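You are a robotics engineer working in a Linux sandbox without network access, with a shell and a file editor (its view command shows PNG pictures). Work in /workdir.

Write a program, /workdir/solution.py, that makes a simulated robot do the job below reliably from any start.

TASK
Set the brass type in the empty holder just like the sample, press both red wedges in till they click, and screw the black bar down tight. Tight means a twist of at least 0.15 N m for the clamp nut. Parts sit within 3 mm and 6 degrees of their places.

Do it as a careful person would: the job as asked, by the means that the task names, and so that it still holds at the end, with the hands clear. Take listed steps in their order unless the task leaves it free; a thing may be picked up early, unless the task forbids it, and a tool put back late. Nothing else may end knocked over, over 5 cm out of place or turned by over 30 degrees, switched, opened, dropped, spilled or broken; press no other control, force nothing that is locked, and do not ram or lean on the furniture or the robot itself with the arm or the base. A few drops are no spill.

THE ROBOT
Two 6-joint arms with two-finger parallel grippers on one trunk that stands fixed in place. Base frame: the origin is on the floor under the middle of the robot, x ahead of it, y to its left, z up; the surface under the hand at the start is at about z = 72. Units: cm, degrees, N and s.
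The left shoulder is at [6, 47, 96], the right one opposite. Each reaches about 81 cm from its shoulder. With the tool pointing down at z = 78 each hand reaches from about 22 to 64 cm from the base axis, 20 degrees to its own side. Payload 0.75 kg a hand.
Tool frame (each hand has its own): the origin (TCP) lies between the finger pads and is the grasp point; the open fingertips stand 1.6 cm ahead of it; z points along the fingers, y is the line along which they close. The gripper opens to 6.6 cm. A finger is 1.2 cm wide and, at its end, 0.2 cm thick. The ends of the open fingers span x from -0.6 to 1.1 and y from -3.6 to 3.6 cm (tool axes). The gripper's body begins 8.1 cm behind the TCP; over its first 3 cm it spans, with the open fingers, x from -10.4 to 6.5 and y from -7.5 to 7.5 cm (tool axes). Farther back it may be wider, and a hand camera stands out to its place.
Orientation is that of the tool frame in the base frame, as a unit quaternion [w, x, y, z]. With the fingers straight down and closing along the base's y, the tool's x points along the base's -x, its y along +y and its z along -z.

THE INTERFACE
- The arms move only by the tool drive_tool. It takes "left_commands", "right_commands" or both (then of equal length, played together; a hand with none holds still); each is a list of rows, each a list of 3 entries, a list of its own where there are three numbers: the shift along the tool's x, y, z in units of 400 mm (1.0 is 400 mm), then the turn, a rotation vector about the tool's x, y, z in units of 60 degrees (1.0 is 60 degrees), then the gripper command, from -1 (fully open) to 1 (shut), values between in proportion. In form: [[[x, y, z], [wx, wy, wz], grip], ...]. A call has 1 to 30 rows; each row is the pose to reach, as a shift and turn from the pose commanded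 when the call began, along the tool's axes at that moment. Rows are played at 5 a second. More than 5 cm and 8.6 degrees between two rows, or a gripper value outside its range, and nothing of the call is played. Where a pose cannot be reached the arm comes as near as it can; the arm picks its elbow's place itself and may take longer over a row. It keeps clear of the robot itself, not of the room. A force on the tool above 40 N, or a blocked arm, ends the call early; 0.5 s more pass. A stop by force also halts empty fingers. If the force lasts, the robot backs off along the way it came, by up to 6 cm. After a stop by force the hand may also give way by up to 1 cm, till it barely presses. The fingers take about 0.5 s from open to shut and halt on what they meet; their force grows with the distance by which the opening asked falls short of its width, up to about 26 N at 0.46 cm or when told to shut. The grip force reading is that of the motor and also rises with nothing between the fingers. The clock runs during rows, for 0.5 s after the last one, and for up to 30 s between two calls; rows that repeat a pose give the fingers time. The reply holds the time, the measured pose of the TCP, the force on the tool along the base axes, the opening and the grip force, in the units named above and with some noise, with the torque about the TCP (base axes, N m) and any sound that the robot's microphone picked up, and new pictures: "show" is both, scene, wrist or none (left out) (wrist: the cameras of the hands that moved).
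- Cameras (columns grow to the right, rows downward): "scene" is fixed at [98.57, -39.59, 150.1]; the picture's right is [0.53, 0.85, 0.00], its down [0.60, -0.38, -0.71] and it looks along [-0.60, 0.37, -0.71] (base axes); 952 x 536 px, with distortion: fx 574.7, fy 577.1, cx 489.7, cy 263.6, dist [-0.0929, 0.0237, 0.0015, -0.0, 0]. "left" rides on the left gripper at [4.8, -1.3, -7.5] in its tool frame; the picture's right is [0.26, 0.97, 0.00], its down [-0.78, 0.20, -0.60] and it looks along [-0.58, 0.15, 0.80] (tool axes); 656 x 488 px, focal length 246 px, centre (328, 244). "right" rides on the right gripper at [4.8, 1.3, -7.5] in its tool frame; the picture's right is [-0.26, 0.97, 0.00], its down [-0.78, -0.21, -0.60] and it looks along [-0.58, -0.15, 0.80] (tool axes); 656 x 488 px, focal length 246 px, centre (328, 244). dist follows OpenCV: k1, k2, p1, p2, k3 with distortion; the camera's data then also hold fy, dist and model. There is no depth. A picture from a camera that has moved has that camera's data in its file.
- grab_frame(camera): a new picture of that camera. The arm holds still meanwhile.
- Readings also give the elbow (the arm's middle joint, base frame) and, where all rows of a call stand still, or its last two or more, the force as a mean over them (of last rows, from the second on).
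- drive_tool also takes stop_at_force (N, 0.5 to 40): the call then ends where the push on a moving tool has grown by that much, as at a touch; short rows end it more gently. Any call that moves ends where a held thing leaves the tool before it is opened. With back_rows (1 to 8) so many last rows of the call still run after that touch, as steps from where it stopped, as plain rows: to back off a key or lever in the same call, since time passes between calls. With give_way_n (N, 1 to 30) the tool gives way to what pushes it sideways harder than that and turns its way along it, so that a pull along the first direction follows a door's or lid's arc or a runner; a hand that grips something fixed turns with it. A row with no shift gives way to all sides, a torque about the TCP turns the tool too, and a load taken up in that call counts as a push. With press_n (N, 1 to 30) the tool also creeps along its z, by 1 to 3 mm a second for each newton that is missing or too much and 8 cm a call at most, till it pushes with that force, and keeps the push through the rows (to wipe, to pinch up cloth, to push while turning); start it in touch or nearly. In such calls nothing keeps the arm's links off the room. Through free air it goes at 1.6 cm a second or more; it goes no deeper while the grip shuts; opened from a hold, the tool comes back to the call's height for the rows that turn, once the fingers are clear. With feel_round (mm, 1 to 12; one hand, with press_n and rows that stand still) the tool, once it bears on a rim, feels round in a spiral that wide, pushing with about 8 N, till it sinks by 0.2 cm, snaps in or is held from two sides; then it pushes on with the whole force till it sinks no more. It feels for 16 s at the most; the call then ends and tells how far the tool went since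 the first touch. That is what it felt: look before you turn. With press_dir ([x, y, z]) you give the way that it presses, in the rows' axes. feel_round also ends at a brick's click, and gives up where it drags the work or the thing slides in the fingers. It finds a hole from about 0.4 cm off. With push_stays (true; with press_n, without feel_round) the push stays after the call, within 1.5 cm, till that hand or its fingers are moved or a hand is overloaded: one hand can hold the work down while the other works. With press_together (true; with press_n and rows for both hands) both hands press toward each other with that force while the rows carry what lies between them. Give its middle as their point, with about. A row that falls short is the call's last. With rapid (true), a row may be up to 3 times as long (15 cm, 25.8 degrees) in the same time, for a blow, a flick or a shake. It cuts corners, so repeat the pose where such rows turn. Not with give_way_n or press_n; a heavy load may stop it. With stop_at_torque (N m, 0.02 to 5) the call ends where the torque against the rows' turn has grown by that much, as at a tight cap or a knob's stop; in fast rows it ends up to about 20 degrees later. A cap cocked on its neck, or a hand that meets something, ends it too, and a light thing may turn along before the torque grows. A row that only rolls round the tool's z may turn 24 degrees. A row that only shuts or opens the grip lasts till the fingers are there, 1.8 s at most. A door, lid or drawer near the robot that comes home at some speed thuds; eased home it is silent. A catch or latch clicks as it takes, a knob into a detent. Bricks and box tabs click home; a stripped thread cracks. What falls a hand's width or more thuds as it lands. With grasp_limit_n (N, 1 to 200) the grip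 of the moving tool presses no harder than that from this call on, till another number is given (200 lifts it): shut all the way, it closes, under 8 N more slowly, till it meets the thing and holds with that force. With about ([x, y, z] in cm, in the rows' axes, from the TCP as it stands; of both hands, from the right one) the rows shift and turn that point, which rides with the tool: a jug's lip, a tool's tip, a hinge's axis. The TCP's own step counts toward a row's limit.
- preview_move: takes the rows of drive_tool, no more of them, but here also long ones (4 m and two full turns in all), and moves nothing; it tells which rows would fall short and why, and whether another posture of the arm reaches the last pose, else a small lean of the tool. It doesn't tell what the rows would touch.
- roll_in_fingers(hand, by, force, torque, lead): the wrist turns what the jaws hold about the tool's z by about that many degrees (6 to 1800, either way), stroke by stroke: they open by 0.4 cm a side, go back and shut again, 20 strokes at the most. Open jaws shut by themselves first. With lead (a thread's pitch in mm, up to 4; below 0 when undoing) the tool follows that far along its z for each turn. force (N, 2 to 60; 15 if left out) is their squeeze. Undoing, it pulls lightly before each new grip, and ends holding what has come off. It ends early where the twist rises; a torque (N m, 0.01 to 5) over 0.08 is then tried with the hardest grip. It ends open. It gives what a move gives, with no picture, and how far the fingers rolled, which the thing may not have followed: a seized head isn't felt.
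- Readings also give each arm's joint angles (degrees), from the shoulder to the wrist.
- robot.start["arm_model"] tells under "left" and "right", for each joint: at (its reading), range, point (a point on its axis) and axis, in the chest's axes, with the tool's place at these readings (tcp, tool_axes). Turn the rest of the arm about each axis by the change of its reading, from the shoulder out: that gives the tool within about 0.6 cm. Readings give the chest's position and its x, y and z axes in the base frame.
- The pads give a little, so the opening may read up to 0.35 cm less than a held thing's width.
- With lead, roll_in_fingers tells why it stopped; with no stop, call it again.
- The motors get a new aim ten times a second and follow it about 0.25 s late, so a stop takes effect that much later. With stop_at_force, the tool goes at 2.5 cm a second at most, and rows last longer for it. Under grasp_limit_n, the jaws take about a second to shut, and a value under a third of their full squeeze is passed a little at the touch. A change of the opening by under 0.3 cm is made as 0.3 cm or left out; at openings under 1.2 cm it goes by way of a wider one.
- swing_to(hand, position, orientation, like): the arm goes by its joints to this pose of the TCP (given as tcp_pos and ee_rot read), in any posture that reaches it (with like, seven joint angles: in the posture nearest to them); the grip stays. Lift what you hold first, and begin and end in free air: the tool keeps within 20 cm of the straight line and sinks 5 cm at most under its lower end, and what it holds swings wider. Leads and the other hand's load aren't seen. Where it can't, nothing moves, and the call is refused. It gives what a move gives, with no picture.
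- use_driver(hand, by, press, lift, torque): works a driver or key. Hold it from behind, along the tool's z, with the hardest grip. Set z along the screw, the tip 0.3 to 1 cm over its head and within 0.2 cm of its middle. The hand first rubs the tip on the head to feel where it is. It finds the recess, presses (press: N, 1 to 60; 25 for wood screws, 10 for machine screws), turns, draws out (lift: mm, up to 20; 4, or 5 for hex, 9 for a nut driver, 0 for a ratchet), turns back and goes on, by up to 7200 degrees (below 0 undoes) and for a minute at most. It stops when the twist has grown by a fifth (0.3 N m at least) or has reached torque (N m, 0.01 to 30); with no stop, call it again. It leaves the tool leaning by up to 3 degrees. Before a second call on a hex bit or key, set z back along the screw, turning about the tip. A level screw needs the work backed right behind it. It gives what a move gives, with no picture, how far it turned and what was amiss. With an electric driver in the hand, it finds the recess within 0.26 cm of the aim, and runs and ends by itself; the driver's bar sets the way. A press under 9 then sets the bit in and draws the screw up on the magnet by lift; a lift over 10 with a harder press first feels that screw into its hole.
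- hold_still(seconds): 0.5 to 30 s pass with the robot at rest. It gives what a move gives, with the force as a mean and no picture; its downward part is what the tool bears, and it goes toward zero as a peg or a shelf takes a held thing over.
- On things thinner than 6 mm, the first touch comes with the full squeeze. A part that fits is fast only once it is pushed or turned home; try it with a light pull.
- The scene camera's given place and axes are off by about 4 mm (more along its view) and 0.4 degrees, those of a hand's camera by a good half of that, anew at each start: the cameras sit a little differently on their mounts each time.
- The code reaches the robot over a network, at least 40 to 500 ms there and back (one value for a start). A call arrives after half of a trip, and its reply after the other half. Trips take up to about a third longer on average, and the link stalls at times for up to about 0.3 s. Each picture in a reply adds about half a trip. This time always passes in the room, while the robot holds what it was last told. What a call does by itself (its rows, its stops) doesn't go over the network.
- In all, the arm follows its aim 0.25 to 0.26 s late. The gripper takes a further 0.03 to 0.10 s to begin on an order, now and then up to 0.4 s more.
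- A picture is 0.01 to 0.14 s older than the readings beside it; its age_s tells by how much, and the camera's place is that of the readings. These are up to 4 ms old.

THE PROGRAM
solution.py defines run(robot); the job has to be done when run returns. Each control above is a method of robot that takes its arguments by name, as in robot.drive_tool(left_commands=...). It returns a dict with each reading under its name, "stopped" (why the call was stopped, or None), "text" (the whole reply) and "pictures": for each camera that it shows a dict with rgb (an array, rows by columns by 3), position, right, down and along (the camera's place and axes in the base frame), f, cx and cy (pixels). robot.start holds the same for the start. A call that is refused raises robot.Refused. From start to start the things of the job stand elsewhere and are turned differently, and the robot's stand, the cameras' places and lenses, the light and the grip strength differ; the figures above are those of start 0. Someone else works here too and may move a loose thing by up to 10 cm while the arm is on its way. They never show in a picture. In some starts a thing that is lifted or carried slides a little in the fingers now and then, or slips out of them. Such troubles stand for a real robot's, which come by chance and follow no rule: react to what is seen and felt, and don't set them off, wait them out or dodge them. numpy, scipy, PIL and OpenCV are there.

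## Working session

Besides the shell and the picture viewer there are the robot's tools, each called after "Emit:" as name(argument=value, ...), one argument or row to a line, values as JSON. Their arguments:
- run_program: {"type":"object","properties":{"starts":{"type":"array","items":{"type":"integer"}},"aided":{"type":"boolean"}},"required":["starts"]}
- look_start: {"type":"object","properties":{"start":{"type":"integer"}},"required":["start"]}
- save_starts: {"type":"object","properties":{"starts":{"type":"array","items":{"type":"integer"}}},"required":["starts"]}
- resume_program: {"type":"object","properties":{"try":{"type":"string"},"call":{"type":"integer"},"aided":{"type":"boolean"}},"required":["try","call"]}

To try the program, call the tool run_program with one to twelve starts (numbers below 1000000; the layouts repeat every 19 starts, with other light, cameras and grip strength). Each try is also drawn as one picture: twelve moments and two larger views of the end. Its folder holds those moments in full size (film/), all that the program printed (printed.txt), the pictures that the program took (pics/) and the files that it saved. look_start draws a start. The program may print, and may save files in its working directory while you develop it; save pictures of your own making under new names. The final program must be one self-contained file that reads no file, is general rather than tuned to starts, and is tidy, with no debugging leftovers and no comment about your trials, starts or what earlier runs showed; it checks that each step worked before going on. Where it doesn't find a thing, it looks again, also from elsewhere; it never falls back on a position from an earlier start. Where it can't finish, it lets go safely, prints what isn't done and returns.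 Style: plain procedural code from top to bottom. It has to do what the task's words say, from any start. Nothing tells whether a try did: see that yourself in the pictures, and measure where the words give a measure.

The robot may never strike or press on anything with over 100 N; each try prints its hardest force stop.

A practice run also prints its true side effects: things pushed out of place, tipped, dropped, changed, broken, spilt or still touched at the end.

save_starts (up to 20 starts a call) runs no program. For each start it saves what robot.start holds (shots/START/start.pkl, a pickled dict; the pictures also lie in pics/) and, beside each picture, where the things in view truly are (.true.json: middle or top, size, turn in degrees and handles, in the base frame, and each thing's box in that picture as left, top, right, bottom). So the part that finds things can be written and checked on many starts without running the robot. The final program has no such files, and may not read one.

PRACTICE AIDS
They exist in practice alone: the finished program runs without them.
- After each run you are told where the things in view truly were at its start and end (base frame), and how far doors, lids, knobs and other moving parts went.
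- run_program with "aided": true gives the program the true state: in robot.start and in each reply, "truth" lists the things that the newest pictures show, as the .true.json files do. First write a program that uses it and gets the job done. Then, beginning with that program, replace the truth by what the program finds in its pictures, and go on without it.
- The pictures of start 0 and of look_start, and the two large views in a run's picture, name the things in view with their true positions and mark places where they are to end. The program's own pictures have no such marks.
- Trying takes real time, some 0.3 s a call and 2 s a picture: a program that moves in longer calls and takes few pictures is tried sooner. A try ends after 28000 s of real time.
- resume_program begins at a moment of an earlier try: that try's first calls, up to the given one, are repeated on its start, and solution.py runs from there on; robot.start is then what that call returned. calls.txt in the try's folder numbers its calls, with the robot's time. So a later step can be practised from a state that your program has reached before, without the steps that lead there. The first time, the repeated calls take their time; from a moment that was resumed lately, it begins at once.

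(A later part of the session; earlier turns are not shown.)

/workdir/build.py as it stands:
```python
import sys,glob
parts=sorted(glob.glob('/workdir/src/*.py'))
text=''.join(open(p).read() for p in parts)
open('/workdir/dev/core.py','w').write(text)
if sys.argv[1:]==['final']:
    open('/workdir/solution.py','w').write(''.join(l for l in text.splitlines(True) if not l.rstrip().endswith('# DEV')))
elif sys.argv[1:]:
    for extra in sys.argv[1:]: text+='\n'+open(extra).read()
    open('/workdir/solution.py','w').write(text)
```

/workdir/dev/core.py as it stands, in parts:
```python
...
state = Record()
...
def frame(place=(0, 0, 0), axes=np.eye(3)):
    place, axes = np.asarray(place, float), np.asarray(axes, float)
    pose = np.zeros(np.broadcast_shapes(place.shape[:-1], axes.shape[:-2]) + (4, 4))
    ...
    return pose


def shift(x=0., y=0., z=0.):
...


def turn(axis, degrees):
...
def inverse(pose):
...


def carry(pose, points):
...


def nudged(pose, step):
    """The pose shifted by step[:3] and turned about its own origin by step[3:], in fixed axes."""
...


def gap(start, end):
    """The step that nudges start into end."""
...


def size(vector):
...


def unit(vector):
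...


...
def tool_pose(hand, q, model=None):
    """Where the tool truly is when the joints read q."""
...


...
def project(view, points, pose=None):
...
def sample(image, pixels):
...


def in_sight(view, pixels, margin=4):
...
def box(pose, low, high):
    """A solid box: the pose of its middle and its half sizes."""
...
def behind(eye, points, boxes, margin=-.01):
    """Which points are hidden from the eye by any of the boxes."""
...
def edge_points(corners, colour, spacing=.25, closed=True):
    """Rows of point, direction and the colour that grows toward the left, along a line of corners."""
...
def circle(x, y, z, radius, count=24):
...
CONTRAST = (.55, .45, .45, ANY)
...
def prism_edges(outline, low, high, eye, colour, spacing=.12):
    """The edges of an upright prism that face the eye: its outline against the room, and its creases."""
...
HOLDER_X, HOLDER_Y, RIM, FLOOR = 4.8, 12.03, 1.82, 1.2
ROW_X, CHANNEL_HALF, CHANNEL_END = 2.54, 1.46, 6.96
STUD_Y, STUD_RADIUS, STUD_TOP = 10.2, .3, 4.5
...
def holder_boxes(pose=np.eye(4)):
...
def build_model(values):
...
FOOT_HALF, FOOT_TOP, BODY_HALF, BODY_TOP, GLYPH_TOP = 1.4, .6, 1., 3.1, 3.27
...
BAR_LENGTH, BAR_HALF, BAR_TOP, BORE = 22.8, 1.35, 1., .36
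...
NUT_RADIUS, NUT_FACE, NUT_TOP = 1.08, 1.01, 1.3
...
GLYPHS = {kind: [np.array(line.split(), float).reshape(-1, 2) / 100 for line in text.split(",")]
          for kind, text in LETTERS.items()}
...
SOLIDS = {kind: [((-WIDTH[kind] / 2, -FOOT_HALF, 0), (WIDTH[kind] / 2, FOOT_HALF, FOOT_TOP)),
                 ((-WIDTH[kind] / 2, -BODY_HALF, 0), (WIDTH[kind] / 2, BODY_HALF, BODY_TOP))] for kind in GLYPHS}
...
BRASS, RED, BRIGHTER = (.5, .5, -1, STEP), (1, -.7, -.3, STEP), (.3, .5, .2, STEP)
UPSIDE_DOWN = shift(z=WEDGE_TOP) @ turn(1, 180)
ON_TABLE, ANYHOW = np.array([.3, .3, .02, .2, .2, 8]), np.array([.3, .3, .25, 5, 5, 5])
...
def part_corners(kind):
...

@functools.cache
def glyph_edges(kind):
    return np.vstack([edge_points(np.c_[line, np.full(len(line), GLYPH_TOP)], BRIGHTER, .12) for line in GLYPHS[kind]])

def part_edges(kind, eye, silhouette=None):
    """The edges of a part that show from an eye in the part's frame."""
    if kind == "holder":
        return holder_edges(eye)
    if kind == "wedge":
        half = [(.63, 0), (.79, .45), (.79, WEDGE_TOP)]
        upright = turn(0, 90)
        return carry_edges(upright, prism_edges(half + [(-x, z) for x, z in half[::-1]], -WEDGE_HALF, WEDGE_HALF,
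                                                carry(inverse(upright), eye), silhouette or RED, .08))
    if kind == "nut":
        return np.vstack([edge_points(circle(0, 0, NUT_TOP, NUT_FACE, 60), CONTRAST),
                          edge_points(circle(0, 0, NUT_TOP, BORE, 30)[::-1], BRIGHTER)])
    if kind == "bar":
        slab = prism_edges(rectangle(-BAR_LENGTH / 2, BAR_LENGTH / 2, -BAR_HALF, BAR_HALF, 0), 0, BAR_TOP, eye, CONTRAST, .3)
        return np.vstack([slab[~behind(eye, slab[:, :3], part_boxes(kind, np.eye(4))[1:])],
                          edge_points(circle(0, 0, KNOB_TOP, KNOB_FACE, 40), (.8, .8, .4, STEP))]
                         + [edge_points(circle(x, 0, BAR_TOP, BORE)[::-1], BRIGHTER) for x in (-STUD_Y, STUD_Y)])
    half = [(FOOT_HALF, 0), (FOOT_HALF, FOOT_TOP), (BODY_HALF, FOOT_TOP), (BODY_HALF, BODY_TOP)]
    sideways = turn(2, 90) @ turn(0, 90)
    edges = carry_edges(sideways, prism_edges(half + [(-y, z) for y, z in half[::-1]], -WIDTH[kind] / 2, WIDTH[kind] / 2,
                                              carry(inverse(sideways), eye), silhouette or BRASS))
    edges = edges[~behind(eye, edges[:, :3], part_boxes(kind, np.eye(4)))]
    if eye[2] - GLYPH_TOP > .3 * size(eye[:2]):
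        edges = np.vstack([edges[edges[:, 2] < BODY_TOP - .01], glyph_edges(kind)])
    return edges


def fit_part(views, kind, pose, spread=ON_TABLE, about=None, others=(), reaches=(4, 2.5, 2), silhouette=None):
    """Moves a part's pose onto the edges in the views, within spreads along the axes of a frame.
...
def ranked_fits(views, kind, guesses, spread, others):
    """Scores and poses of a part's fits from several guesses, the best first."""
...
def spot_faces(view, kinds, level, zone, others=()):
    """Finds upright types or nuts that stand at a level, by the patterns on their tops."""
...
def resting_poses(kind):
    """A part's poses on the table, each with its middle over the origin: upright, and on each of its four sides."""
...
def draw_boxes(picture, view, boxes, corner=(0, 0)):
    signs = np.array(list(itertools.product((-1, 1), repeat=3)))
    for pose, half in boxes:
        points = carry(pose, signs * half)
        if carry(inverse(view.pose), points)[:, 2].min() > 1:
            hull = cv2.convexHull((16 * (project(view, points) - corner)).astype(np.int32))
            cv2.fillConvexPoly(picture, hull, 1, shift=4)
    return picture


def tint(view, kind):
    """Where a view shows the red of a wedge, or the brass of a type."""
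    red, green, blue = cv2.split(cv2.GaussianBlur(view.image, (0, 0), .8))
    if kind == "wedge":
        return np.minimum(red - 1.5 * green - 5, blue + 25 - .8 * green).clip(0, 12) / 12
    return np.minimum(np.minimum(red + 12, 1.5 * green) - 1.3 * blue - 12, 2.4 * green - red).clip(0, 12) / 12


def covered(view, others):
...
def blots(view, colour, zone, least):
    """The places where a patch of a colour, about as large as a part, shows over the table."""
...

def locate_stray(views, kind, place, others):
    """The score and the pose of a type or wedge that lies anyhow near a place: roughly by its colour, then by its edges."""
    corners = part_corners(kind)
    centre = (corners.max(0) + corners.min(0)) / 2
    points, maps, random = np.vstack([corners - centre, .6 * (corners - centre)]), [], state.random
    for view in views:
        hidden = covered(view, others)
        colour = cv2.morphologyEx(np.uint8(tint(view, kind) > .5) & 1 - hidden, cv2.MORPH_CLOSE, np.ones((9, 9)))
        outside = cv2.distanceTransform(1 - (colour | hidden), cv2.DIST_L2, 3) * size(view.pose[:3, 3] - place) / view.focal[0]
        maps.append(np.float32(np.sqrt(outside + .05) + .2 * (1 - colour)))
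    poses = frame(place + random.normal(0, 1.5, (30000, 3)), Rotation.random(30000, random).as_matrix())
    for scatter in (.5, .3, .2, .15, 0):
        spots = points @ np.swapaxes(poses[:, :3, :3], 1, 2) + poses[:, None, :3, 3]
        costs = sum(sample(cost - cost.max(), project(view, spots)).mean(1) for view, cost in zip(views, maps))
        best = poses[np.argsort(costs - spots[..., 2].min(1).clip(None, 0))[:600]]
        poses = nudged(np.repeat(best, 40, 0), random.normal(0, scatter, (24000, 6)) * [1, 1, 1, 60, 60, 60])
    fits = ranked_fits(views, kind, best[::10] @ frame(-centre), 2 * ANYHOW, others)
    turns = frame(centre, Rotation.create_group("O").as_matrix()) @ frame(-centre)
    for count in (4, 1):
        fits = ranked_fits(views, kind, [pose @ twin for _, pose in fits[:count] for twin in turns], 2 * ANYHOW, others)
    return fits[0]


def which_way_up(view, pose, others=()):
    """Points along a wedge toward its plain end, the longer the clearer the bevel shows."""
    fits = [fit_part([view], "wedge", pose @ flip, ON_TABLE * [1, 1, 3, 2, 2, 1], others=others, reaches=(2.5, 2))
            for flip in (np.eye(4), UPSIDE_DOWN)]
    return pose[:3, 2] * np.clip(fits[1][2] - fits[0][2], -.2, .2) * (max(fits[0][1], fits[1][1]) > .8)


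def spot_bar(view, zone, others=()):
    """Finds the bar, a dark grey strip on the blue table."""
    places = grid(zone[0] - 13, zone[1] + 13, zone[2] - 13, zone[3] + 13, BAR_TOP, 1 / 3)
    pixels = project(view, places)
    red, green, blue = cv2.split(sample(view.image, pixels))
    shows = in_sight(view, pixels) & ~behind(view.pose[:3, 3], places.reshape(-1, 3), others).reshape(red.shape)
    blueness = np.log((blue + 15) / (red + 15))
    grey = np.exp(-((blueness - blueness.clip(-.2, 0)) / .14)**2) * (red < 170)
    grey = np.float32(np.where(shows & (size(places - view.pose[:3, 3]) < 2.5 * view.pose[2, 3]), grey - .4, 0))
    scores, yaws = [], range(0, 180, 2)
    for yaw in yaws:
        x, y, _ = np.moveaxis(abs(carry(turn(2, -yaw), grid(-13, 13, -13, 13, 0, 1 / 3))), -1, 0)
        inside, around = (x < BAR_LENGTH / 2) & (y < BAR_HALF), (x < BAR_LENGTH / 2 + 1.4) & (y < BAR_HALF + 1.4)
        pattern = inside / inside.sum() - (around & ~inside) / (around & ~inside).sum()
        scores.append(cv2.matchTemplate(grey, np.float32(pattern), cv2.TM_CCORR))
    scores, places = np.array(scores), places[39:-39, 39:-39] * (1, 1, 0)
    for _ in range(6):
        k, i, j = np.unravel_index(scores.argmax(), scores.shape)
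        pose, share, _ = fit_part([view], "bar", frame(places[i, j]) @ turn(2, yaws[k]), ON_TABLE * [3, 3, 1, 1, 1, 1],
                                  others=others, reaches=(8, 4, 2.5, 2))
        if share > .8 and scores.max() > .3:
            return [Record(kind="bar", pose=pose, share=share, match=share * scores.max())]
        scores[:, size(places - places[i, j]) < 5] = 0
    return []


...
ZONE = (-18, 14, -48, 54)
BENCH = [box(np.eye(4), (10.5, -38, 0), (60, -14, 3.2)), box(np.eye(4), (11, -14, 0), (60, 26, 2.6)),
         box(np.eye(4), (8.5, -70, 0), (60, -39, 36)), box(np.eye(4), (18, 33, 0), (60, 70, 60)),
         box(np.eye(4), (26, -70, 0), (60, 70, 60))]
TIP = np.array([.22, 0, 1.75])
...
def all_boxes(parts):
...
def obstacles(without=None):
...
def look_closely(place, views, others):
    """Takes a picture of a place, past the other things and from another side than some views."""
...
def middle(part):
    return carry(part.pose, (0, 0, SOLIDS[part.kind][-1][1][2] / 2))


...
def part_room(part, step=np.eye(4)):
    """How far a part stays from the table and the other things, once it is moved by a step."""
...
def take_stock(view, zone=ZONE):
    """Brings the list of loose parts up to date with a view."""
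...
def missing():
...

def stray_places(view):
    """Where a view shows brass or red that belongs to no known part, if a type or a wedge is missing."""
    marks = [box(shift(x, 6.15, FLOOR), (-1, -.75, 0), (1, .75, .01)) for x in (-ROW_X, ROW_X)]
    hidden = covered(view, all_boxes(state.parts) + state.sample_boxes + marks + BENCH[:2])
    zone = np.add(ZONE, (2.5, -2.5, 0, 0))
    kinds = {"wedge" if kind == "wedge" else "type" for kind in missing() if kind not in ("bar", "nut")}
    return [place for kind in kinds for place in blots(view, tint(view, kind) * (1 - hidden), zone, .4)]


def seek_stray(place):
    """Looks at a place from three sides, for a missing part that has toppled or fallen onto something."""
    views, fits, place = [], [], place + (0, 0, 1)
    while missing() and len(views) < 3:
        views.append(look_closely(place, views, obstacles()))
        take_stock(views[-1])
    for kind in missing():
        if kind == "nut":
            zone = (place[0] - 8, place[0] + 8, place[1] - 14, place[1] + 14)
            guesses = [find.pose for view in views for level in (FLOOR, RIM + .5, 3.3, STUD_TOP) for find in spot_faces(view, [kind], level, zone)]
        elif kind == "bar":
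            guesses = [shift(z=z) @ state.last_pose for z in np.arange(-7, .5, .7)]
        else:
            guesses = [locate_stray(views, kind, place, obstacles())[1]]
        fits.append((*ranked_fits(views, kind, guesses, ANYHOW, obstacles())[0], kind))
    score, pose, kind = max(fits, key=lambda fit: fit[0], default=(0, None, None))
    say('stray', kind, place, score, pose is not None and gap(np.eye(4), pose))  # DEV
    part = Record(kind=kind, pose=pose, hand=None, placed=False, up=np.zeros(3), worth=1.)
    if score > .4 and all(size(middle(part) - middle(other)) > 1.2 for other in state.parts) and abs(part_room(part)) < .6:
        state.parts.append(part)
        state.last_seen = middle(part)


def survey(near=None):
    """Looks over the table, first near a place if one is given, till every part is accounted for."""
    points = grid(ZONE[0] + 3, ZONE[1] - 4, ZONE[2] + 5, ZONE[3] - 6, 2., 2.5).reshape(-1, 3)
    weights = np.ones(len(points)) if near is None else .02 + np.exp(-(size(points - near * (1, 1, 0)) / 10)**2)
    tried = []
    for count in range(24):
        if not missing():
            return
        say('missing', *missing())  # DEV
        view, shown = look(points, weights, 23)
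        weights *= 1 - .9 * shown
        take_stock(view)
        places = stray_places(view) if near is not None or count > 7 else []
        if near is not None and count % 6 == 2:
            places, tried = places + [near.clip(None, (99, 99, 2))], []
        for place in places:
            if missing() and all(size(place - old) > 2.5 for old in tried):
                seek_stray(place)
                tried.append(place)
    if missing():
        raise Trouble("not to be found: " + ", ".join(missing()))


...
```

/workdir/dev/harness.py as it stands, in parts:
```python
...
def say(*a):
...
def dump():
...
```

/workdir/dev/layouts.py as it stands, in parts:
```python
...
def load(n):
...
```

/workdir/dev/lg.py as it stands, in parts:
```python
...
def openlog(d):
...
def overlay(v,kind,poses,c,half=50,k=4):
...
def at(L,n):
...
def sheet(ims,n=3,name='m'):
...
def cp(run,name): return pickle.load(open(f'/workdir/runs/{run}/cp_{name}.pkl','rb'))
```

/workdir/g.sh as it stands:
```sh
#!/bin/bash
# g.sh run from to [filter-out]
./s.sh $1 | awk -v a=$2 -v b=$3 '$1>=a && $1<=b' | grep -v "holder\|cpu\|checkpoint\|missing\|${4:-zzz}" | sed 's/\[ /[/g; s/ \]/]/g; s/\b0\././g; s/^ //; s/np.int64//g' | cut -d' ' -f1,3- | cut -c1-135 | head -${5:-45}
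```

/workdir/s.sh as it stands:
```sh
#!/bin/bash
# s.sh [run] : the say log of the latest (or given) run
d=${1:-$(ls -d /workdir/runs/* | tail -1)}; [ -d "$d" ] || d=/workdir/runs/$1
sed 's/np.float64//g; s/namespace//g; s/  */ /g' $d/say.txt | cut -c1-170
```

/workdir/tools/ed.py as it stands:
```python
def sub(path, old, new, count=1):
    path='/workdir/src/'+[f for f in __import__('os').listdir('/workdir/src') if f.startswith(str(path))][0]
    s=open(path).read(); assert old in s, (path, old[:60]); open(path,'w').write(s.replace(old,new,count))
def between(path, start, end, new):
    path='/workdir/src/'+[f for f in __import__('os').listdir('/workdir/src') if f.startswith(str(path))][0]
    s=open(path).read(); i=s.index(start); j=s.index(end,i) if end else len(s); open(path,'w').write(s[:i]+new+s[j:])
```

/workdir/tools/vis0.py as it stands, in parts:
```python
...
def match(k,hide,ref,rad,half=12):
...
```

```bash
cd /workdir/tools; python - <<'E'
from ed import *
between(50,"def locate_stray(views","def which_way_up",'''def straight_edges(view, count=12):
    """For each of some directions, how many pixels away the nearest straight edge of that direction lies."""
    image, (y, x) = np.log(view.image + 30), np.mgrid[-9:10, -9:10]
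    rows, columns = np.indices(image.shape[:2])
    strengths, crests = [], []
    for angle in np.arange(count) * np.pi / count:
        across, along = y * np.cos(angle) - x * np.sin(angle), x * np.cos(angle) + y * np.sin(angle)
        kernel = across * np.exp(-across**2 / 2 - along**2 / 32)
        strength = np.sqrt((cv2.filter2D(image, -1, np.float32(kernel / kernel.clip(0).sum()))**2).sum(-1))
        beside = [sample(strength, np.dstack([columns - side * np.sin(angle), rows + side * np.cos(angle)])) for side in (-1, 1)]
        strengths.append(strength)
        crests.append(strength >= np.maximum(*beside))
    edges = np.array(crests) & (strengths > np.maximum(.25, .85 * np.max(strengths, 0)))
    return np.array([cv2.distanceTransform(np.uint8(~found), cv2.DIST_L2, 3) for found in edges])


@functools.cache
def outlines(kind, count=36):
    """Directions all round a part's middle; for each, some points of the edges that show from there, and their length."""
    ways = unit(np.random.default_rng(0).normal(size=(400, 3)))
    shown = [part_edges(kind, centre_of(kind) + 16 * way, plain=True) for way in ways]
    edges = np.float32([rows[np.linspace(0, len(rows) - 1, count).astype(int), :6] for rows in shown])
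    lengths = np.array([size(np.cross(rows[:, 3:6], way)).sum() for rows, way in zip(shown, ways)])
    return ways, edges[..., :3] - np.float32(centre_of(kind)), edges[..., 3:], lengths / lengths.mean()


def locate_stray(views, kind, place, parts, holder):
    """The score and the pose of a part that has come to rest anyhow near a place, on the table or on other things.

    Many poses are dropped there, and those that fit the pictures' edges and colours best are varied further.
    """
    ways, points, directions, lengths = outlines(kind)
    corners, random, maps = part_corners(kind) - centre_of(kind), state.random, []
    skin = np.unique(np.vstack([np.linspace(a, b, 5) for a, b in itertools.combinations(corners, 2) if (a != b).sum() == 1]), axis=0)
    ground = np.zeros((241, 241), np.float32)
    for pose, half in sorted(parts + holder, key=lambda solid: solid[0][2, 3] + solid[1][2]):
        spots = carry(pose, CUBE * half)
        cv2.fillConvexPoly(ground, cv2.convexHull(np.int32((spots - place)[:, :2] * 10 + 120.5)), spots[:, 2].max())
    ground = cv2.erode(ground, np.ones((5, 5)))
    for view in views:
        red, green, blue = cv2.split(view.image)
        hidden = covered(view, parts)
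        colour = (tint(view, kind) - np.float32(blue > 1.25 * red + 10)) * (1 - hidden)
        maps.append((straight_edges(view) * size(view.pose[:3, 3] - place) / view.focal[0], cv2.GaussianBlur(colour, (0, 0), 2), hidden))

    def rate(poses, slack):
        axes = np.float32(np.swapaxes(poses[:, :3, :3], 1, 2))
        spots = skin @ axes + poses[:, None, :3, 3]
        poses[:, 2, 3] += (sample(ground, (spots - place)[..., :2] * 10 + 120) - spots[..., 2]).max(1)
        places = np.float32(poses[:, None, :3, 3])
        scores = -.04 * poses[:, 2, 3]
        for view, (distances, colour, hidden) in zip(views, maps):
            way = (((view.pose[:3, 3] - places) @ poses[:, :3, :3])[:, 0] @ ways.T).argmax(1)
            spots = points[way] @ axes + places
            pixels = project(view, spots)
            along = project(view, spots + .1 * directions[way] @ axes) - pixels
            slant = np.rint(np.arctan2(along[..., 1], along[..., 0]) / np.pi * len(distances)).astype(int) % len(distances)
            x, y = np.moveaxis(pixels.round().clip(0, np.array(hidden.shape[::-1]) - 1).astype(int), -1, 0)
            fit = (np.exp(-(distances[slant, y, x] / slack)**2) - .3) * (1 - hidden[y, x] * (spots[..., 2] < STUD_TOP))
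            scores += fit.mean(1) * lengths[way] + .3 * sample(colour, project(view, .6 * corners @ axes + places)).mean(1)
        return scores

    best, scores = np.zeros((0, 4, 4)), np.zeros(0)
    rests = np.array(resting_poses(kind) + [turn(0, 180)])
    for scatter in (0, 0, 12, 12, 25, 25):
        turns = nudged(turn(2, random.uniform(0, 360, 24000)) @ random.choice(rests, 24000), random.normal(0, scatter, (24000, 6)))
        poses = frame(place + random.normal(0, 1.3, (24000, 3)), turns[:, :3, :3])
        scores, best = np.r_[scores, rate(poses, .4)], np.vstack([best, poses])
    for scatter, slack in ((.3, .3), (.2, .22), (.12, .16), (.08, .12)):
        best = distinct(best[np.argsort(-scores)[:4000]], 2 * scatter)[:500]
        best = nudged(np.repeat(best, 40, 0), random.normal(0, scatter, (40 * len(best), 6)) * [1, 1, 0, 30, 30, 30])
        scores = rate(best, slack)
    best = distinct(best[np.argsort(-scores)[:2000]], .5)[:12]
    state.dbg = best, np.sort(-scores)[:1]  # DEV
    return ranked_fits(views, kind, best @ frame(-centre_of(kind)), ANYHOW, parts + holder)[0]


def distinct(poses, step):
    """The first of each lot of poses that are alike."""
    cells = np.c_[poses[:, :3, 3], 2 * poses[:, :3, 2], 2 * abs(poses[:, :3, 0])] // step
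    return poses[np.sort(np.unique(cells, axis=0, return_index=True)[1])]


''')
sub(50,"def part_edges(kind, eye, silhouette=None):\n    \"\"\"The edges of a part that show from an eye in the part's frame.\"\"\"","def part_edges(kind, eye, silhouette=None, plain=False):\n    \"\"\"The edges of a part that show from an eye in the part's frame; if plain, a type's without its letter.\"\"\"")
sub(50,"    if eye[2] - GLYPH_TOP > .3 * size(eye[:2]):","    if eye[2] - GLYPH_TOP > .3 * size(eye[:2]) and not plain:")
sub(50,"""@functools.cache
def glyph_edges""","""def centre_of(kind):
    return np.array([0, 0, SOLIDS[kind][-1][1][2] / 2])


@functools.cache
def glyph_edges""")
sub(60,"    return carry(part.pose, (0, 0, SOLIDS[part.kind][-1][1][2] / 2))","    return carry(part.pose, centre_of(part.kind))")
sub(50,"    signs = np.array(list(itertools.product((-1, 1), repeat=3)))\n","")
sub(50,"carry(pose, signs * half)","carry(pose, CUBE * half)")
sub(50,"UPSIDE_DOWN = shift","CUBE = np.array(list(itertools.product((-1, 1), repeat=3)))\nUPSIDE_DOWN = shift")
sub(60,"locate_stray(views, kind, place, obstacles())[1]","locate_stray(views, kind, place, all_boxes(state.parts) + state.sample_boxes, holder_boxes())[1]")
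E
cd ..; python build.py; cat > dev/mkstray.py <<'E'
from lg import *
import re,glob,os,sys
cases=[]
for run in sys.argv[1:]:
    L=openlog(run); final=list(state.parts); lines=open(f'/workdir/runs/{run}/say.txt').read().split('\n'); step=0
    for l in lines:
        if 'checkpoint s' in l: step=l.split()[-1]
        m=re.match(r'\s*(\d+)\s+\S+ stray (\w+) \[(.*?)\]',l)
        if not m: continue
        n,kind,place=int(m.group(1)),m.group(2),np.array(m.group(3).split(),float)
        es=[e for e in L if e['n']<=n and set(e.get('pictures') or ())-{'scene'}][-3:]
        vs=[at(L,e['n']) for e in es]
        inv=inverse(nudged(state.site,state.values[:6]))
        name={'wedge':'wedge','nut':'nut','bar':'bar','flower':'flower'}.get(kind,'r %s type'%kind.lower())
        ts=[t for e in es for t in e.get('truth',[]) if name in t['name']]
        ts=[t for t in ts if size((carry(inv,t['centre'])-place)[:2])<3.2 and t['tilt']>5]
        if not ts: continue
        t=ts[-1]; c=carry(inv,t['centre'])
        alls=[carry(inv,t['centre']) for e in es for t in e.get('truth',[]) if t['tilt']<5 or 'wedge' in t['name']]
        parts=[p for p in cp(run,step)['parts'] if min(size(middle(p)-a) for a in alls)<.9 and size(middle(p)-c)>1]
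        state.parts=parts; core.say=lambda *a:None
        for v in vs:
            if (abs(place[:2])<(HOLDER_X+2,HOLDER_Y+2)).all():
                pose,share,_=fit_part([v],'holder',np.eye(4),np.array([.25,.25,.2,.4,.4,.4]),frame(place),all_boxes(parts),(12,7,4,2))
                if share>.8: v.pose=inverse(pose)@v.pose
            v.image=v.image.astype(np.uint8)
        cases.append(dict(run=run,n=n,kind=kind,place=place,views=vs,c=c,tilt=t['tilt'],yaw=t['yaw'],boxes=all_boxes(parts)+state.sample_boxes))
        print(len(cases)-1,run,n,kind,place,c,t['tilt'])
pickle.dump(cases,open('/workdir/dev/strays.pkl','wb'))
E
cat > dev/t59.py <<'E'
from lg import *
cases=pickle.load(open('/workdir/dev/strays.pkl','rb')); ims=[]
sel=[int(a) for a in sys.argv[1:]] or range(len(cases))
for i in sel:
    c=cases[i]; state.random=np.random.default_rng(0)
    for v in c['views']: v.image=v.image.astype(np.float32)
    t0=time.time(); s,pose=locate_stray(c['views'],c['kind'],c['place'],c['boxes'],holder_boxes())
    d=carry(pose,centre_of(c['kind']))-c['c']
    print(i,c['run'][4:],c['kind'],'%.2f'%s,d,'tilt %d/%d'%(np.degrees(np.arccos(pose[2,2])),c['tilt']),'%.1fs'%(time.time()-t0),state.dbg[1],'' if size(d)<.4 else 'XXX')
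    ims+=[overlay(v,c['kind'],[pose],project(v,c['c']),50,2) for v in c['views']]
sheet(ims[:30],6)
E
cd dev; python mkstray.py 035_start1 035_start7 035_start2 035_start5 035_start14 | wc -l; python t59.py
```

```text
2Traceback (most recent call last):
  File "/workdir/dev/mkstray.py", line 19, in <module>
    alls=[carry(inv,t['centre']) for e in es for t in e.get('truth',[]) if t['tilt']<5 or 'wedge' in t['name']]
                                                                           ~^^^^^^^^
KeyError: 'tilt'
Traceback (most recent call last):
  File "/workdir/dev/t59.py", line 2, in <module>
    cases=pickle.load(open('/workdir/dev/strays.pkl','rb')); ims=[]
                      ~~~~^^^^^^^^^^^^^^^^^^^^^^^^^^^^^^^^
FileNotFoundError: [Errno 2] No such file or directory: '/workdir/dev/strays.pkl'
```

```bash
cd /workdir/dev; sed -i "s/if t\['tilt'\]<5 or/if t.get('tilt',0)<5 or/" mkstray.py; python mkstray.py 035_start1 035_start7 035_start2 035_start5 035_start14 | wc -l; python t59.py
```

```text
44
0 start1 E 0.71 [ 0.09 -0.36 -0.22] tilt 18/19 8.1s [-1.6] XXX
1 start1 E 0.79 [ 0.08 -0.32 -0.2 ] tilt 18/19 7.2s [-1.65] 
2 start1 E 0.85 [ 0.1  -0.32 -0.19] tilt 18/19 7.1s [-1.62] 
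3 start1 E 0.80 [ 0.14 -0.31 -0.21] tilt 18/19 7.2s [-1.74] 
4 start1 E 0.79 [ 0.13 -0.31 -0.2 ] tilt 18/19 7.2s [-1.59] 
5 start1 E 0.80 [ 0.15 -0.33 -0.21] tilt 18/19 7.2s [-1.56] XXX
6 start7 E 0.58 [ 0.24 -0.51 -0.11] tilt 83/84 7.2s [-1.8] XXX
7 start7 E 0.40 [ 0.24 -0.44 -0.09] tilt 91/90 7.6s [-1.52] XXX
8 start7 E 0.51 [ 0.25 -0.46 -0.05] tilt 88/90 7.3s [-1.66] XXX
9 start7 E 0.58 [ 0.23 -0.51 -0.07] tilt 90/90 7.1s [-1.96] XXX
10 start7 E 0.49 [ 0.25 -0.54 -0.08] tilt 89/90 7.0s [-1.74] XXX
11 start2 K 0.42 [ 0.34 -0.02  0.26] tilt 179/180 8.0s [-1.2] XXX
12 start2 K 0.33 [0.32 0.21 0.13] tilt 173/180 7.2s [-1.33] XXX
13 start2 K 0.59 [0.39 0.04 0.  ] tilt 179/180 7.3s [-1.58] 
14 start2 K 0.53 [0.38 0.06 0.12] tilt 178/180 7.1s [-1.53] XXX
15 start2 K 0.59 [ 0.41 -0.02  0.06] tilt 179/180 6.8s [-1.59] XXX
16 start2 K 0.64 [0.45 0.03 0.02] tilt 179/180 6.9s [-1.56] XXX
17 start2 K 0.53 [0.42 0.02 0.05] tilt 179/180 7.7s [-1.76] XXX
18 start2 K 0.58 [0.4  0.02 0.06] tilt 179/180 7.6s [-1.84] XXX
19 start2 E 0.52 [ 0.33 -0.07  0.01] tilt 89/90 8.1s [-1.72] 
20 start2 E 0.44 [ 0.37 -0.08 -0.1 ] tilt 89/90 8.1s [-1.77] 
21 start2 E 0.51 [ 0.38 -0.1  -0.07] tilt 88/90 7.7s [-1.5] 
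22 start2 E 0.60 [ 0.35 -0.1  -0.07] tilt 91/90 7.1s [-1.49] 
23 start2 E 0.46 [ 0.38 -0.11 -0.08] tilt 89/90 7.0s [-1.66] XXX
24 start2 E 0.44 [ 0.38 -0.08 -0.02] tilt 86/90 7.1s [-1.6] 
25 start2 E 0.49 [ 0.4  -0.09 -0.09] tilt 90/90 6.8s [-1.71] XXX
26 start2 E 0.60 [ 0.39 -0.09 -0.02] tilt 89/90 6.8s [-1.81] 
27 start5 E 0.64 [ 0.47 -0.19 -0.14] tilt 96/98 6.8s [-2.05] XXX
28 start5 E 0.62 [ 0.44 -0.17 -0.15] tilt 96/98 7.0s [-2.1] XXX
29 start5 E 0.60 [ 0.5  -0.2  -0.18] tilt 97/98 7.0s [-1.99] XXX
30 start5 E 0.71 [ 0.49 -0.2  -0.15] tilt 96/98 6.9s [-1.99] XXX
31 start5 E 0.58 [ 0.48 -0.13 -0.15] tilt 96/98 6.9s [-1.77] XXX
32 start5 E 0.54 [ 0.5  -0.14 -0.19] tilt 96/98 6.9s [-1.77] XXX
33 start14 K 0.27 [0.27 0.12 0.08] tilt 89/90 6.9s [-1.41] 
34 start14 K 0.40 [ 0.43 -0.01 -0.03] tilt 90/90 6.9s [-1.58] XXX
35 start14 K 0.48 [0.41 0.01 0.02] tilt 89/90 6.6s [-1.95] XXX
36 start14 K 0.49 [0.39 0.05 0.01] tilt 88/90 6.5s [-1.64] 
37 start14 K 0.53 [ 0.42  0.   -0.02] tilt 88/90 6.9s [-1.92] XXX
38 start14 K 0.34 [0.4  0.1  0.03] tilt 89/90 6.7s [-1.83] XXX
39 start14 K 0.49 [0.4  0.05 0.03] tilt 90/90 7.0s [-1.91] XXX
40 start14 K 0.40 [ 0.49 -0.06  0.11] tilt 84/90 6.8s [-1.71] XXX
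41 start14 K 0.62 [ 0.41  0.03 -0.02] tilt 88/90 6.7s [-2.01] XXX
42 start14 K 0.58 [ 0.44  0.03 -0.03] tilt 88/90 6.9s [-1.85] XXX
43 start14 K 0.52 [ 0.45  0.04 -0.02] tilt 89/90 6.9s [-1.93] XXX
```

```bash
cd /workdir/dev; python t59.py 0 6 7 12 19 27 33 38 >/dev/null; cat > t60.py <<'E'
from lg import *
cases=pickle.load(open('/workdir/dev/strays.pkl','rb')); ims=[]
rng=np.random.default_rng(1)
for i in (0,2,6,7,9,12,15,19,22,27,30,33,38):
    c=cases[i]; state.random=np.random.default_rng(0)
    for v in c['views']: v.image=v.image.astype(np.float32)
    place=c['c']+turn(2,rng.uniform(0,360))[:3,0]*7
    s,pose=locate_stray(c['views'],c['kind'],place,c['boxes'],holder_boxes())
    print(i,c['run'][4:],c['kind'],'%.2f'%s,place,carry(pose,centre_of(c['kind']))-c['c'],state.dbg[1])
E
python t60.py
```

```text
0 start1 E 0.27 [-4.42 -3.59  3.33] [-0.    0.3  -0.45] [-0.33]
2 start1 E 0.29 [ 9.21 -5.25  3.26] [ 0.42 -0.32 -0.23] [-0.54]
6 start7 E 0.47 [6.95 9.01 2.85] [ 0.25 -0.51 -0.1 ] [-0.56]
7 start7 E 0.27 [-0.82  2.78  0.95] [4.54 1.09 2.18] [-0.45]
9 start7 E 0.09 [-10.13  11.49   0.93] [-0.22 11.37  0.28] [0.2]
12 start2 K 0.43 [ 0.53 -2.29  1.63] [-8.8   0.61  1.54] [-0.1]
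15 start2 K 0.25 [12.2  -9.45  1.65] [ 3.27 -5.22  0.12] [-0.29]
19 start2 E 0.35 [-16.69   0.97   0.9 ] [-7.03  6.98  0.92] [-0.25]
22 start2 E 0.57 [-17.49  -4.94   0.97] [-6.96 -3.52  0.78] [0.26]
27 start5 E 0.64 [ 3.58 -2.94  2.62] [ 0.47 -0.19 -0.14] [-0.89]
30 start5 E 0.14 [ -3.25 -11.07   2.64] [ 0.2  -1.01  0.67] [-0.48]
33 start14 K 0.39 [-14.98   3.42   1.11] [-6.06 -4.88  0.72] [-0.15]
38 start14 K 0.20 [-17.72  15.32   1.04] [-4.05  2.26  0.48] [-0.11]
```

View /workdir/v/m.png

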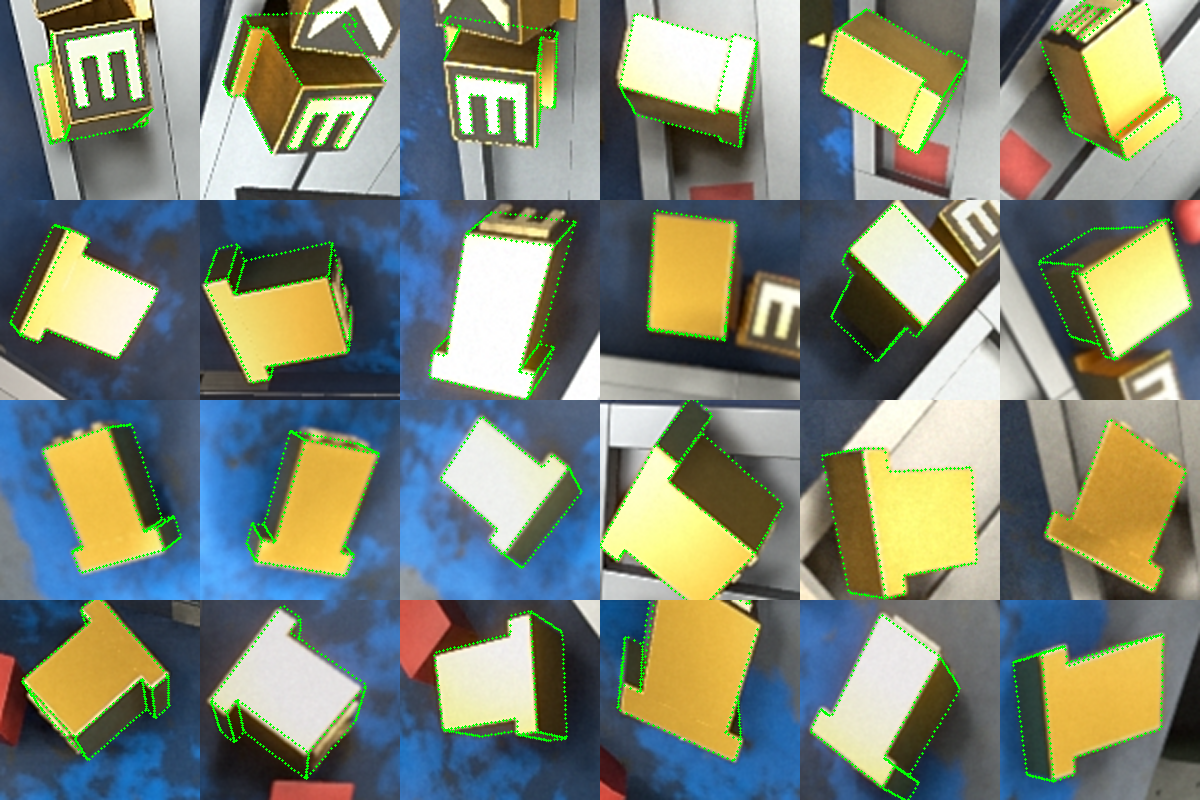

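```bash
cd /workdir/dev; cat > t61.py <<'E'
from lg import *
import glob,os
for d in sorted(glob.glob('/workdir/runs/0*')):
    if not os.path.exists(d+'/say.txt'): 
        continue
    if 'left the tool' not in open(d+'/say.txt').read(): continue
    try: L=openlog(os.path.basename(d))
    except Exception as ex: print(d,'?'); continue
    lines=open(d+'/say.txt').read().split('\n')
    for i,e in enumerate(L):
        if e['stopped'] and 'left the tool' in str(e['stopped']):
            h=e['moved'][0]; j=i
            while j>0 and not (L[j]['asked'][h]==0 and L[j-1]['asked'][h]>0): j-=1
            pl=[l for l in lines if ' plan ' in l and int(l.split()[0])<=e['n']]
            print(os.path.basename(d),e['n'],pl[-1].split()[3] if pl else '',e['stopped'][8:17],'of',e['rows'],'calls since grip',i-j,'t %.1f'%(e['clock']-L[j]['clock']),carry(tool_pose(h,e['q'][h]),TIP).round(1),carry(tool_pose(h,L[j]['q'][h]),TIP).round(1))
E
python t61.py
```

```text
031_start14 41 K in row 6  of 6 calls since grip 1 t 1.5 [-12.9   6.9   7.5] [-12.9   7.1   1.8]
031_start14 117 E in row 5  of 6 calls since grip 1 t 1.6 [-12.4   6.3   8.2] [-12.5   6.3   2.4]
031_start14 351 P in row 3  of 3 calls since grip 195 t 596.7 [3.1 0.3 3.1] [-12.   40.6   2. ]
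032_start0 400 bar in row 7  of 8 calls since grip 39 t 61.4 [-13.   -5.7   2.4] [ -8.8 -33.2   1.6]
032_start4 147 A in row 11 of 25 calls since grip 2 t 5.0 [-3.2 12.   9.8] [-7.9 24.3  1.6]
032_start9 38 K in row 5  of 5 calls since grip 4 t 7.3 [ 2.9 -4.1  5.3] [-13.    2.    1.7]
033_start3 78 bar in row 4  of 19 calls since grip 23 t 46.6 [-6.7 -2.   9.4] [ -5.3 -31.8   1.5]
033_start6 59 bar in row 21 of 22 calls since grip 21 t 42.0 [ 0.1 -0.2  5.5] [-12.5  -6.2   1.5]
033_start6 128 bar in row 10 of 22 calls since grip 20 t 41.8 [ 0.1 -0.1  5.8] [-12.9   5.9   1.5]
033_start6 165 bar in row 4  of 23 calls since grip 19 t 30.5 [-0.4 -0.4  5.9] [-0.1 -0.   3.6]
033_start6 205 bar in row 13 of 23 calls since grip 23 t 39.4 [ 0.1 -0.1  5.9] [-0.3 -0.3  4.9]
033_start6 299 bar in row 17 of 23 calls since grip 19 t 33.3 [-0.2 -0.   5.6] [-0.5 -0.3  4.9]
035_start14 331 K in row 5  of 6 calls since grip 1 t 1.4 [-13.    8.    6.9] [-13.    7.9   1.2]
036_start12 192 flower in row 5  of 6 calls since grip 1 t 1.7 [-5.2 26.5  7.3] [-5.3 26.5  1.7]
036_start12 222 W in row 5  of 6 calls since grip 1 t 1.7 [ 2.8 16.3  7.4] [ 2.9 16.2  1.8]
036_start12 235 W in row 5  of 6 calls since grip 1 t 1.7 [ 2.7 16.4  7.5] [ 2.8 16.4  1.8]
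```

```bash
cd /workdir/tools; python - <<'E'
from ed import *
between(50,"def locate_stray(views","def which_way_up",'''def distinct(poses, step):
    """The first of each lot of poses that are alike."""
    cells = np.c_[poses[:, :3, 3], 2 * poses[:, :3, 2], 2 * abs(poses[:, :3, 0])] // step
    return poses[np.sort(np.unique(cells, axis=0, return_index=True)[1])]


def drop_poses(kind, poses, boxes):
    """Raises or lowers poses of a part's middle till the part touches the table or the boxes."""
    origin, ground = poses[:, :3, 3].mean(0), np.zeros((481, 481), np.float32)
    for corners in sorted((carry(pose, CUBE * half) for pose, half in boxes), key=lambda corners: corners[:, 2].max()):
        cv2.fillConvexPoly(ground, cv2.convexHull(np.int32((corners - origin)[:, :2] * 10 + 240.5)), corners[:, 2].max())
    skin = np.vstack([np.linspace(a, b, int(size(a - b) / .8) + 2) for a, b in itertools.combinations(part_corners(kind), 2) if (a != b).sum() == 1])
    spots = np.float32(np.unique(skin, axis=0) - centre_of(kind)) @ np.float32(np.swapaxes(poses[:, :3, :3], 1, 2)) + np.float32(poses[:, None, :3, 3])
    poses[:, 2, 3] += (sample(cv2.erode(ground, np.ones((5, 5))), (spots - origin)[..., :2] * 10 + 240) - spots[..., 2]).max(1)
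    return poses


def locate_stray(views, kind, place, parts, holder):
    """The score and the pose of a part that has come to rest anyhow near a place, on the table or on other things.

    Many poses are dropped there, and those that fit the pictures' edges and colours best are varied further.
    """
    ways, points, directions, lengths = outlines(kind)
    corners, random, maps = np.float32(part_corners(kind) - centre_of(kind)), state.random, []
    for view in views:
        red, _, blue = cv2.split(view.image)
        hidden = covered(view, parts)
        colour = cv2.GaussianBlur((tint(view, kind) - np.float32(blue > 1.25 * red + 10)) * (1 - hidden), (0, 0), 2)
        shade = np.pad(np.where(view.hidden, 99, hidden * STUD_TOP - 1)[1:-1, 1:-1], 1, constant_values=99)
        maps.append((straight_edges(view) * size(view.pose[:3, 3] - place) / view.focal[0], colour, shade))

    def rate(poses, slack):
        axes, places = np.float32(np.swapaxes(poses[:, :3, :3], 1, 2)), np.float32(poses[:, None, :3, 3])
        scores = -.04 * poses[:, 2, 3]
        for view, (distances, colour, shade) in zip(views, maps):
            way = (((view.pose[:3, 3] - places) @ poses[:, :3, :3])[:, 0] @ ways.T).argmax(1)
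            spots = points[way] @ axes + places
            pixels = project(view, spots)
            along = project(view, spots + .1 * directions[way] @ axes) - pixels
            slant = np.rint(np.arctan2(along[..., 1], along[..., 0]) / np.pi * len(distances)).astype(int) % len(distances)
            x, y = np.moveaxis(pixels.round().clip(0, np.array(shade.shape[::-1]) - 1).astype(int), -1, 0)
            fit = (np.exp(-(distances[slant, y, x] / slack)**2) - .3) * (spots[..., 2] > shade[y, x])
            scores += fit.mean(1) * lengths[way] + .3 * sample(colour, project(view, .6 * corners @ axes + places)).mean(1)
        return scores / len(views)

    def varied(poses, scatter):
        swing = np.degrees(1 / np.sqrt((corners**2).sum(1).max() - (corners**2).max(0)))
        steps = random.normal(0, scatter, (len(poses), 6)) * np.r_[1, 1, 1, swing]
        return drop_poses(kind, poses @ nudged(np.eye(4), steps), parts + holder)

    rests = np.array(resting_poses(kind) + [turn(0, 180)])[:1 if kind == "bar" else 6, :3, :3]
    lots = [varied(frame(place + random.normal(0, 1.3, (24000, 3))) @ turn(2, random.uniform(0, 360, 24000))
                   @ frame(axes=random.choice(rests, 24000)), scatter) for scatter in (0, 0, .45, .45, .9, .9)]
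    poses, scores = np.vstack(lots), np.hstack([rate(lot, .4) for lot in lots])
    for scatter, slack in ((.3, .3), (.2, .22), (.12, .16), (.08, .12)):
        poses = varied(np.repeat(distinct(poses[np.argsort(-scores)[:4000]], 2 * scatter)[:500], 40, 0), scatter)
        scores = rate(poses, slack)
    poses = distinct(poses[np.argsort(-scores)[:2000]], .5)[:12]
    return scores.max(), ranked_fits(views, kind, poses @ frame(-centre_of(kind)), ANYHOW, parts + holder)[0][1]


''')
sub(50,"""    if kind == "nut":
        return np.vstack([edge_points(circle(0, 0, NUT_TOP, NUT_FACE, 60), CONTRAST),
                          edge_points(circle(0, 0, NUT_TOP, BORE, 30)[::-1], BRIGHTER)])
""","""    if kind == "nut":
        face = NUT_TOP * (eye[2] > NUT_TOP / 2)
        bore = edge_points(circle(0, 0, face, BORE, 30)[::-1 if face else 1], BRIGHTER)
        if eye[2] - NUT_TOP > .6 * size(eye[:2]) and not plain:
            return np.vstack([edge_points(circle(0, 0, NUT_TOP, NUT_FACE, 60), CONTRAST), bore])
        return np.vstack([prism_edges(circle(0, 0, 0, NUT_RADIUS - .03, 48), 0, NUT_TOP, eye, CONTRAST), bore])
""")
sub(50,"if plain, a type's without its letter.","if plain, those of its bare shape.")
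sub(50,'''    """Where a view shows the red of a wedge, or the brass of a type."""
    red, green, blue = cv2.split(cv2.GaussianBlur(view.image, (0, 0), .8))
''','''    """Where a view shows the colour of a kind of part: red, bright steel, dark grey or brass."""
    red, green, blue = cv2.split(cv2.GaussianBlur(view.image, (0, 0), .8))
    if kind == "nut":
        return (np.minimum(red, blue) - 160).clip(0, 30) / 30
    if kind == "bar":
        blueness = np.log((blue + 15) / (red + 15))
        return np.exp(-((blueness - blueness.clip(-.2, 0)) / .14)**2) * (red < 170)
''')
between(50,"    red, green, blue = cv2.split(sample(view.image, pixels))\n    shows = in_sight(view, pixels) & ~behind","    scores, yaws = [], range","""    shows = in_sight(view, pixels) & ~behind(view.pose[:3, 3], places.reshape(-1, 3), others).reshape(places.shape[:2])
    shows &= size(places - view.pose[:3, 3]) < 2.5 * view.pose[2, 3]
    grey = np.float32(np.where(shows, sample(tint(view, "bar"), pixels) - .4, 0))
""")
between(60,"def stray_places(view)","def survey(near",'''def stray_places(view):
    """Where a view shows the colour of a missing part, or a nut on the holder, with no known part there."""
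    known = all_boxes(state.parts) + state.sample_boxes + BENCH[:2]
    marks = [box(shift(x, 6.15, FLOOR), (-1, -.75, 0), (1, .75, .01)) for x in (-ROW_X, ROW_X)]
    zone, places = np.add(ZONE, (2.5, -2.5, 0, 0)), []
    for kind in {"flower" if kind in GLYPHS else kind for kind in missing()} - {"bar"}:
        hidden = covered(view, known + (holder_boxes() if kind == "nut" else marks))
        places += blots(view, tint(view, kind) * (1 - hidden), zone, .3)
    for level in (RIM, RIM + BAR_TOP, FLOOR + GLYPH_TOP) if "nut" in missing() else ():
        finds = spot_faces(view, ["nut"], level, (-7, 7, -14, 14))
        places += [middle(find) for find in finds if all(size(middle(find) - middle(part)) > 1.5 for part in state.parts)]
    return places


def seek_stray(place):
    """Looks at a place from three sides, for a missing part that has toppled or fallen onto something."""
    views, fits, place = [], [], place + (0, 0, 1)
    while missing() and len(views) < 3:
        views.append(look_closely(place, views, obstacles()))
        take_stock(views[-1])
    for kind in missing():
        part = Record(kind=kind, pose=frame(place - centre_of(kind)), hand=None, placed=False, up=np.zeros(3), worth=1.)
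        for _ in range(2):
            start = middle(part)
            score, part.pose = locate_stray(views, kind, start, all_boxes(state.parts) + state.sample_boxes, holder_boxes())
            if size(middle(part) - start) < 2:
                break
        say('stray', kind, place, float(score), gap(np.eye(4), part.pose), float(part_room(part)))  # DEV
        if score > .3 and all(size(middle(part) - middle(other)) > 1.2 for other in state.parts):
            fits.append((score, part))
    if fits:
        part = max(fits, key=lambda fit: fit[0])[1]
        if part.kind in ("nut", "wedge") and part.pose[2, 2] < -.7:
            part.pose = part.pose @ shift(z=2 * centre_of(part.kind)[2]) @ turn(1, 180)
        state.parts.append(part)
        state.last_seen = middle(part)


''')
E
cd ..; python build.py; cd dev; sed -i 's/,state.dbg\[1\]//' t59.py; python t59.py 0 6 7 12 19 27 33 38; cd ..; ./g.sh 035_start5 106 135 | head; cat > dev/t62.py <<'E'
from lg import *
L=openlog('035_start5')
for e in L:
    if 108<=e['n']<=114 and e['moved']:
        h=e['moved'][0]; state.model=build_model(e['values']); t=tool_pose(h,e['q'][h]); print(e['n'],h,e[h+'_width'],e[h+'_grasp_force'],carry(t,TIP),t[:3,1],t[:3,2])
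E
cd dev; python t62.py
```

```text
0 start1 E 0.57 [ 0.09 -0.36 -0.23] tilt 18/19 7.4s XXX
6 start7 E 0.59 [ 0.24 -0.51 -0.11] tilt 83/84 7.0s XXX
7 start7 E 0.52 [ 0.24 -0.45 -0.09] tilt 88/90 6.9s XXX
12 start2 K 0.44 [0.34 0.07 0.06] tilt 179/180 8.1s 
19 start2 E 0.60 [ 0.33 -0.07  0.  ] tilt 88/90 6.9s 
27 start5 E 0.69 [ 0.47 -0.19 -0.14] tilt 96/98 6.7s XXX
33 start14 K 0.47 [0.29 0.09 0.13] tilt 91/90 6.7s 
38 start14 K 0.61 [0.4  0.1  0.03] tilt 89/90 6.1s XXX
106 stray E [-2. -5. 2.] .62 [-3.66 -5.67 2.69 -100.96 -43.6 -78.44]
108 rows in doubt
108 plan E right 13.14 [-3.66 -5.67 2.69 -100.96 -43.6 -78.44] tilt 25.11 w 2.0 [-13.78 3.66 .9 -90.73 -52.38 -90.73]
112 settled 1 [-.09 .06 .01 .1]
114 TROUBLE the fingers missed the E
125 stray E [-2.25 -4. 2.] .62 [-3.7 -5.54 2.67 -39. 93.48 52.34]
127 rows in doubt
127 plan E right 8.42 [-3.7 -5.54 2.67 -39. 93.48 52.34] tilt 26.47 w 2.0 [-13.4 3.5 .9 -58.11 75.73 58.11]
132 settled 2 [-. .04 .06 -.06]
134 TROUBLE the fingers missed the E
108 right 6.6 0.0 [-1.84 -7.39 12.43] [0.95 0.21 0.23] [ 0.19  0.19 -0.96]
109 right 6.6 0.1 [-2.98 -4.26  6.97] [-0.82  0.53  0.21] [ 0.04  0.42 -0.91]
110 right 6.6 0.0 [-2.97 -4.27  6.96] [-0.82  0.53  0.21] [ 0.04  0.42 -0.91]
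111 right 3.3 0.1 [-2.81 -4.14  2.74] [-0.82  0.54  0.21] [ 0.05  0.43 -0.9 ]
112 right 3.3 0.0 [-2.9  -4.23  2.45] [-0.82  0.53  0.21] [ 0.05  0.43 -0.9 ]
113 right 2.73 23.5 [-2.85 -4.22  2.42] [-0.82  0.53  0.21] [ 0.05  0.43 -0.9 ]
114 right 3.33 0.2 [-2.82 -4.39  2.23] [-0.82  0.53  0.2 ] [ 0.05  0.42 -0.91]
```

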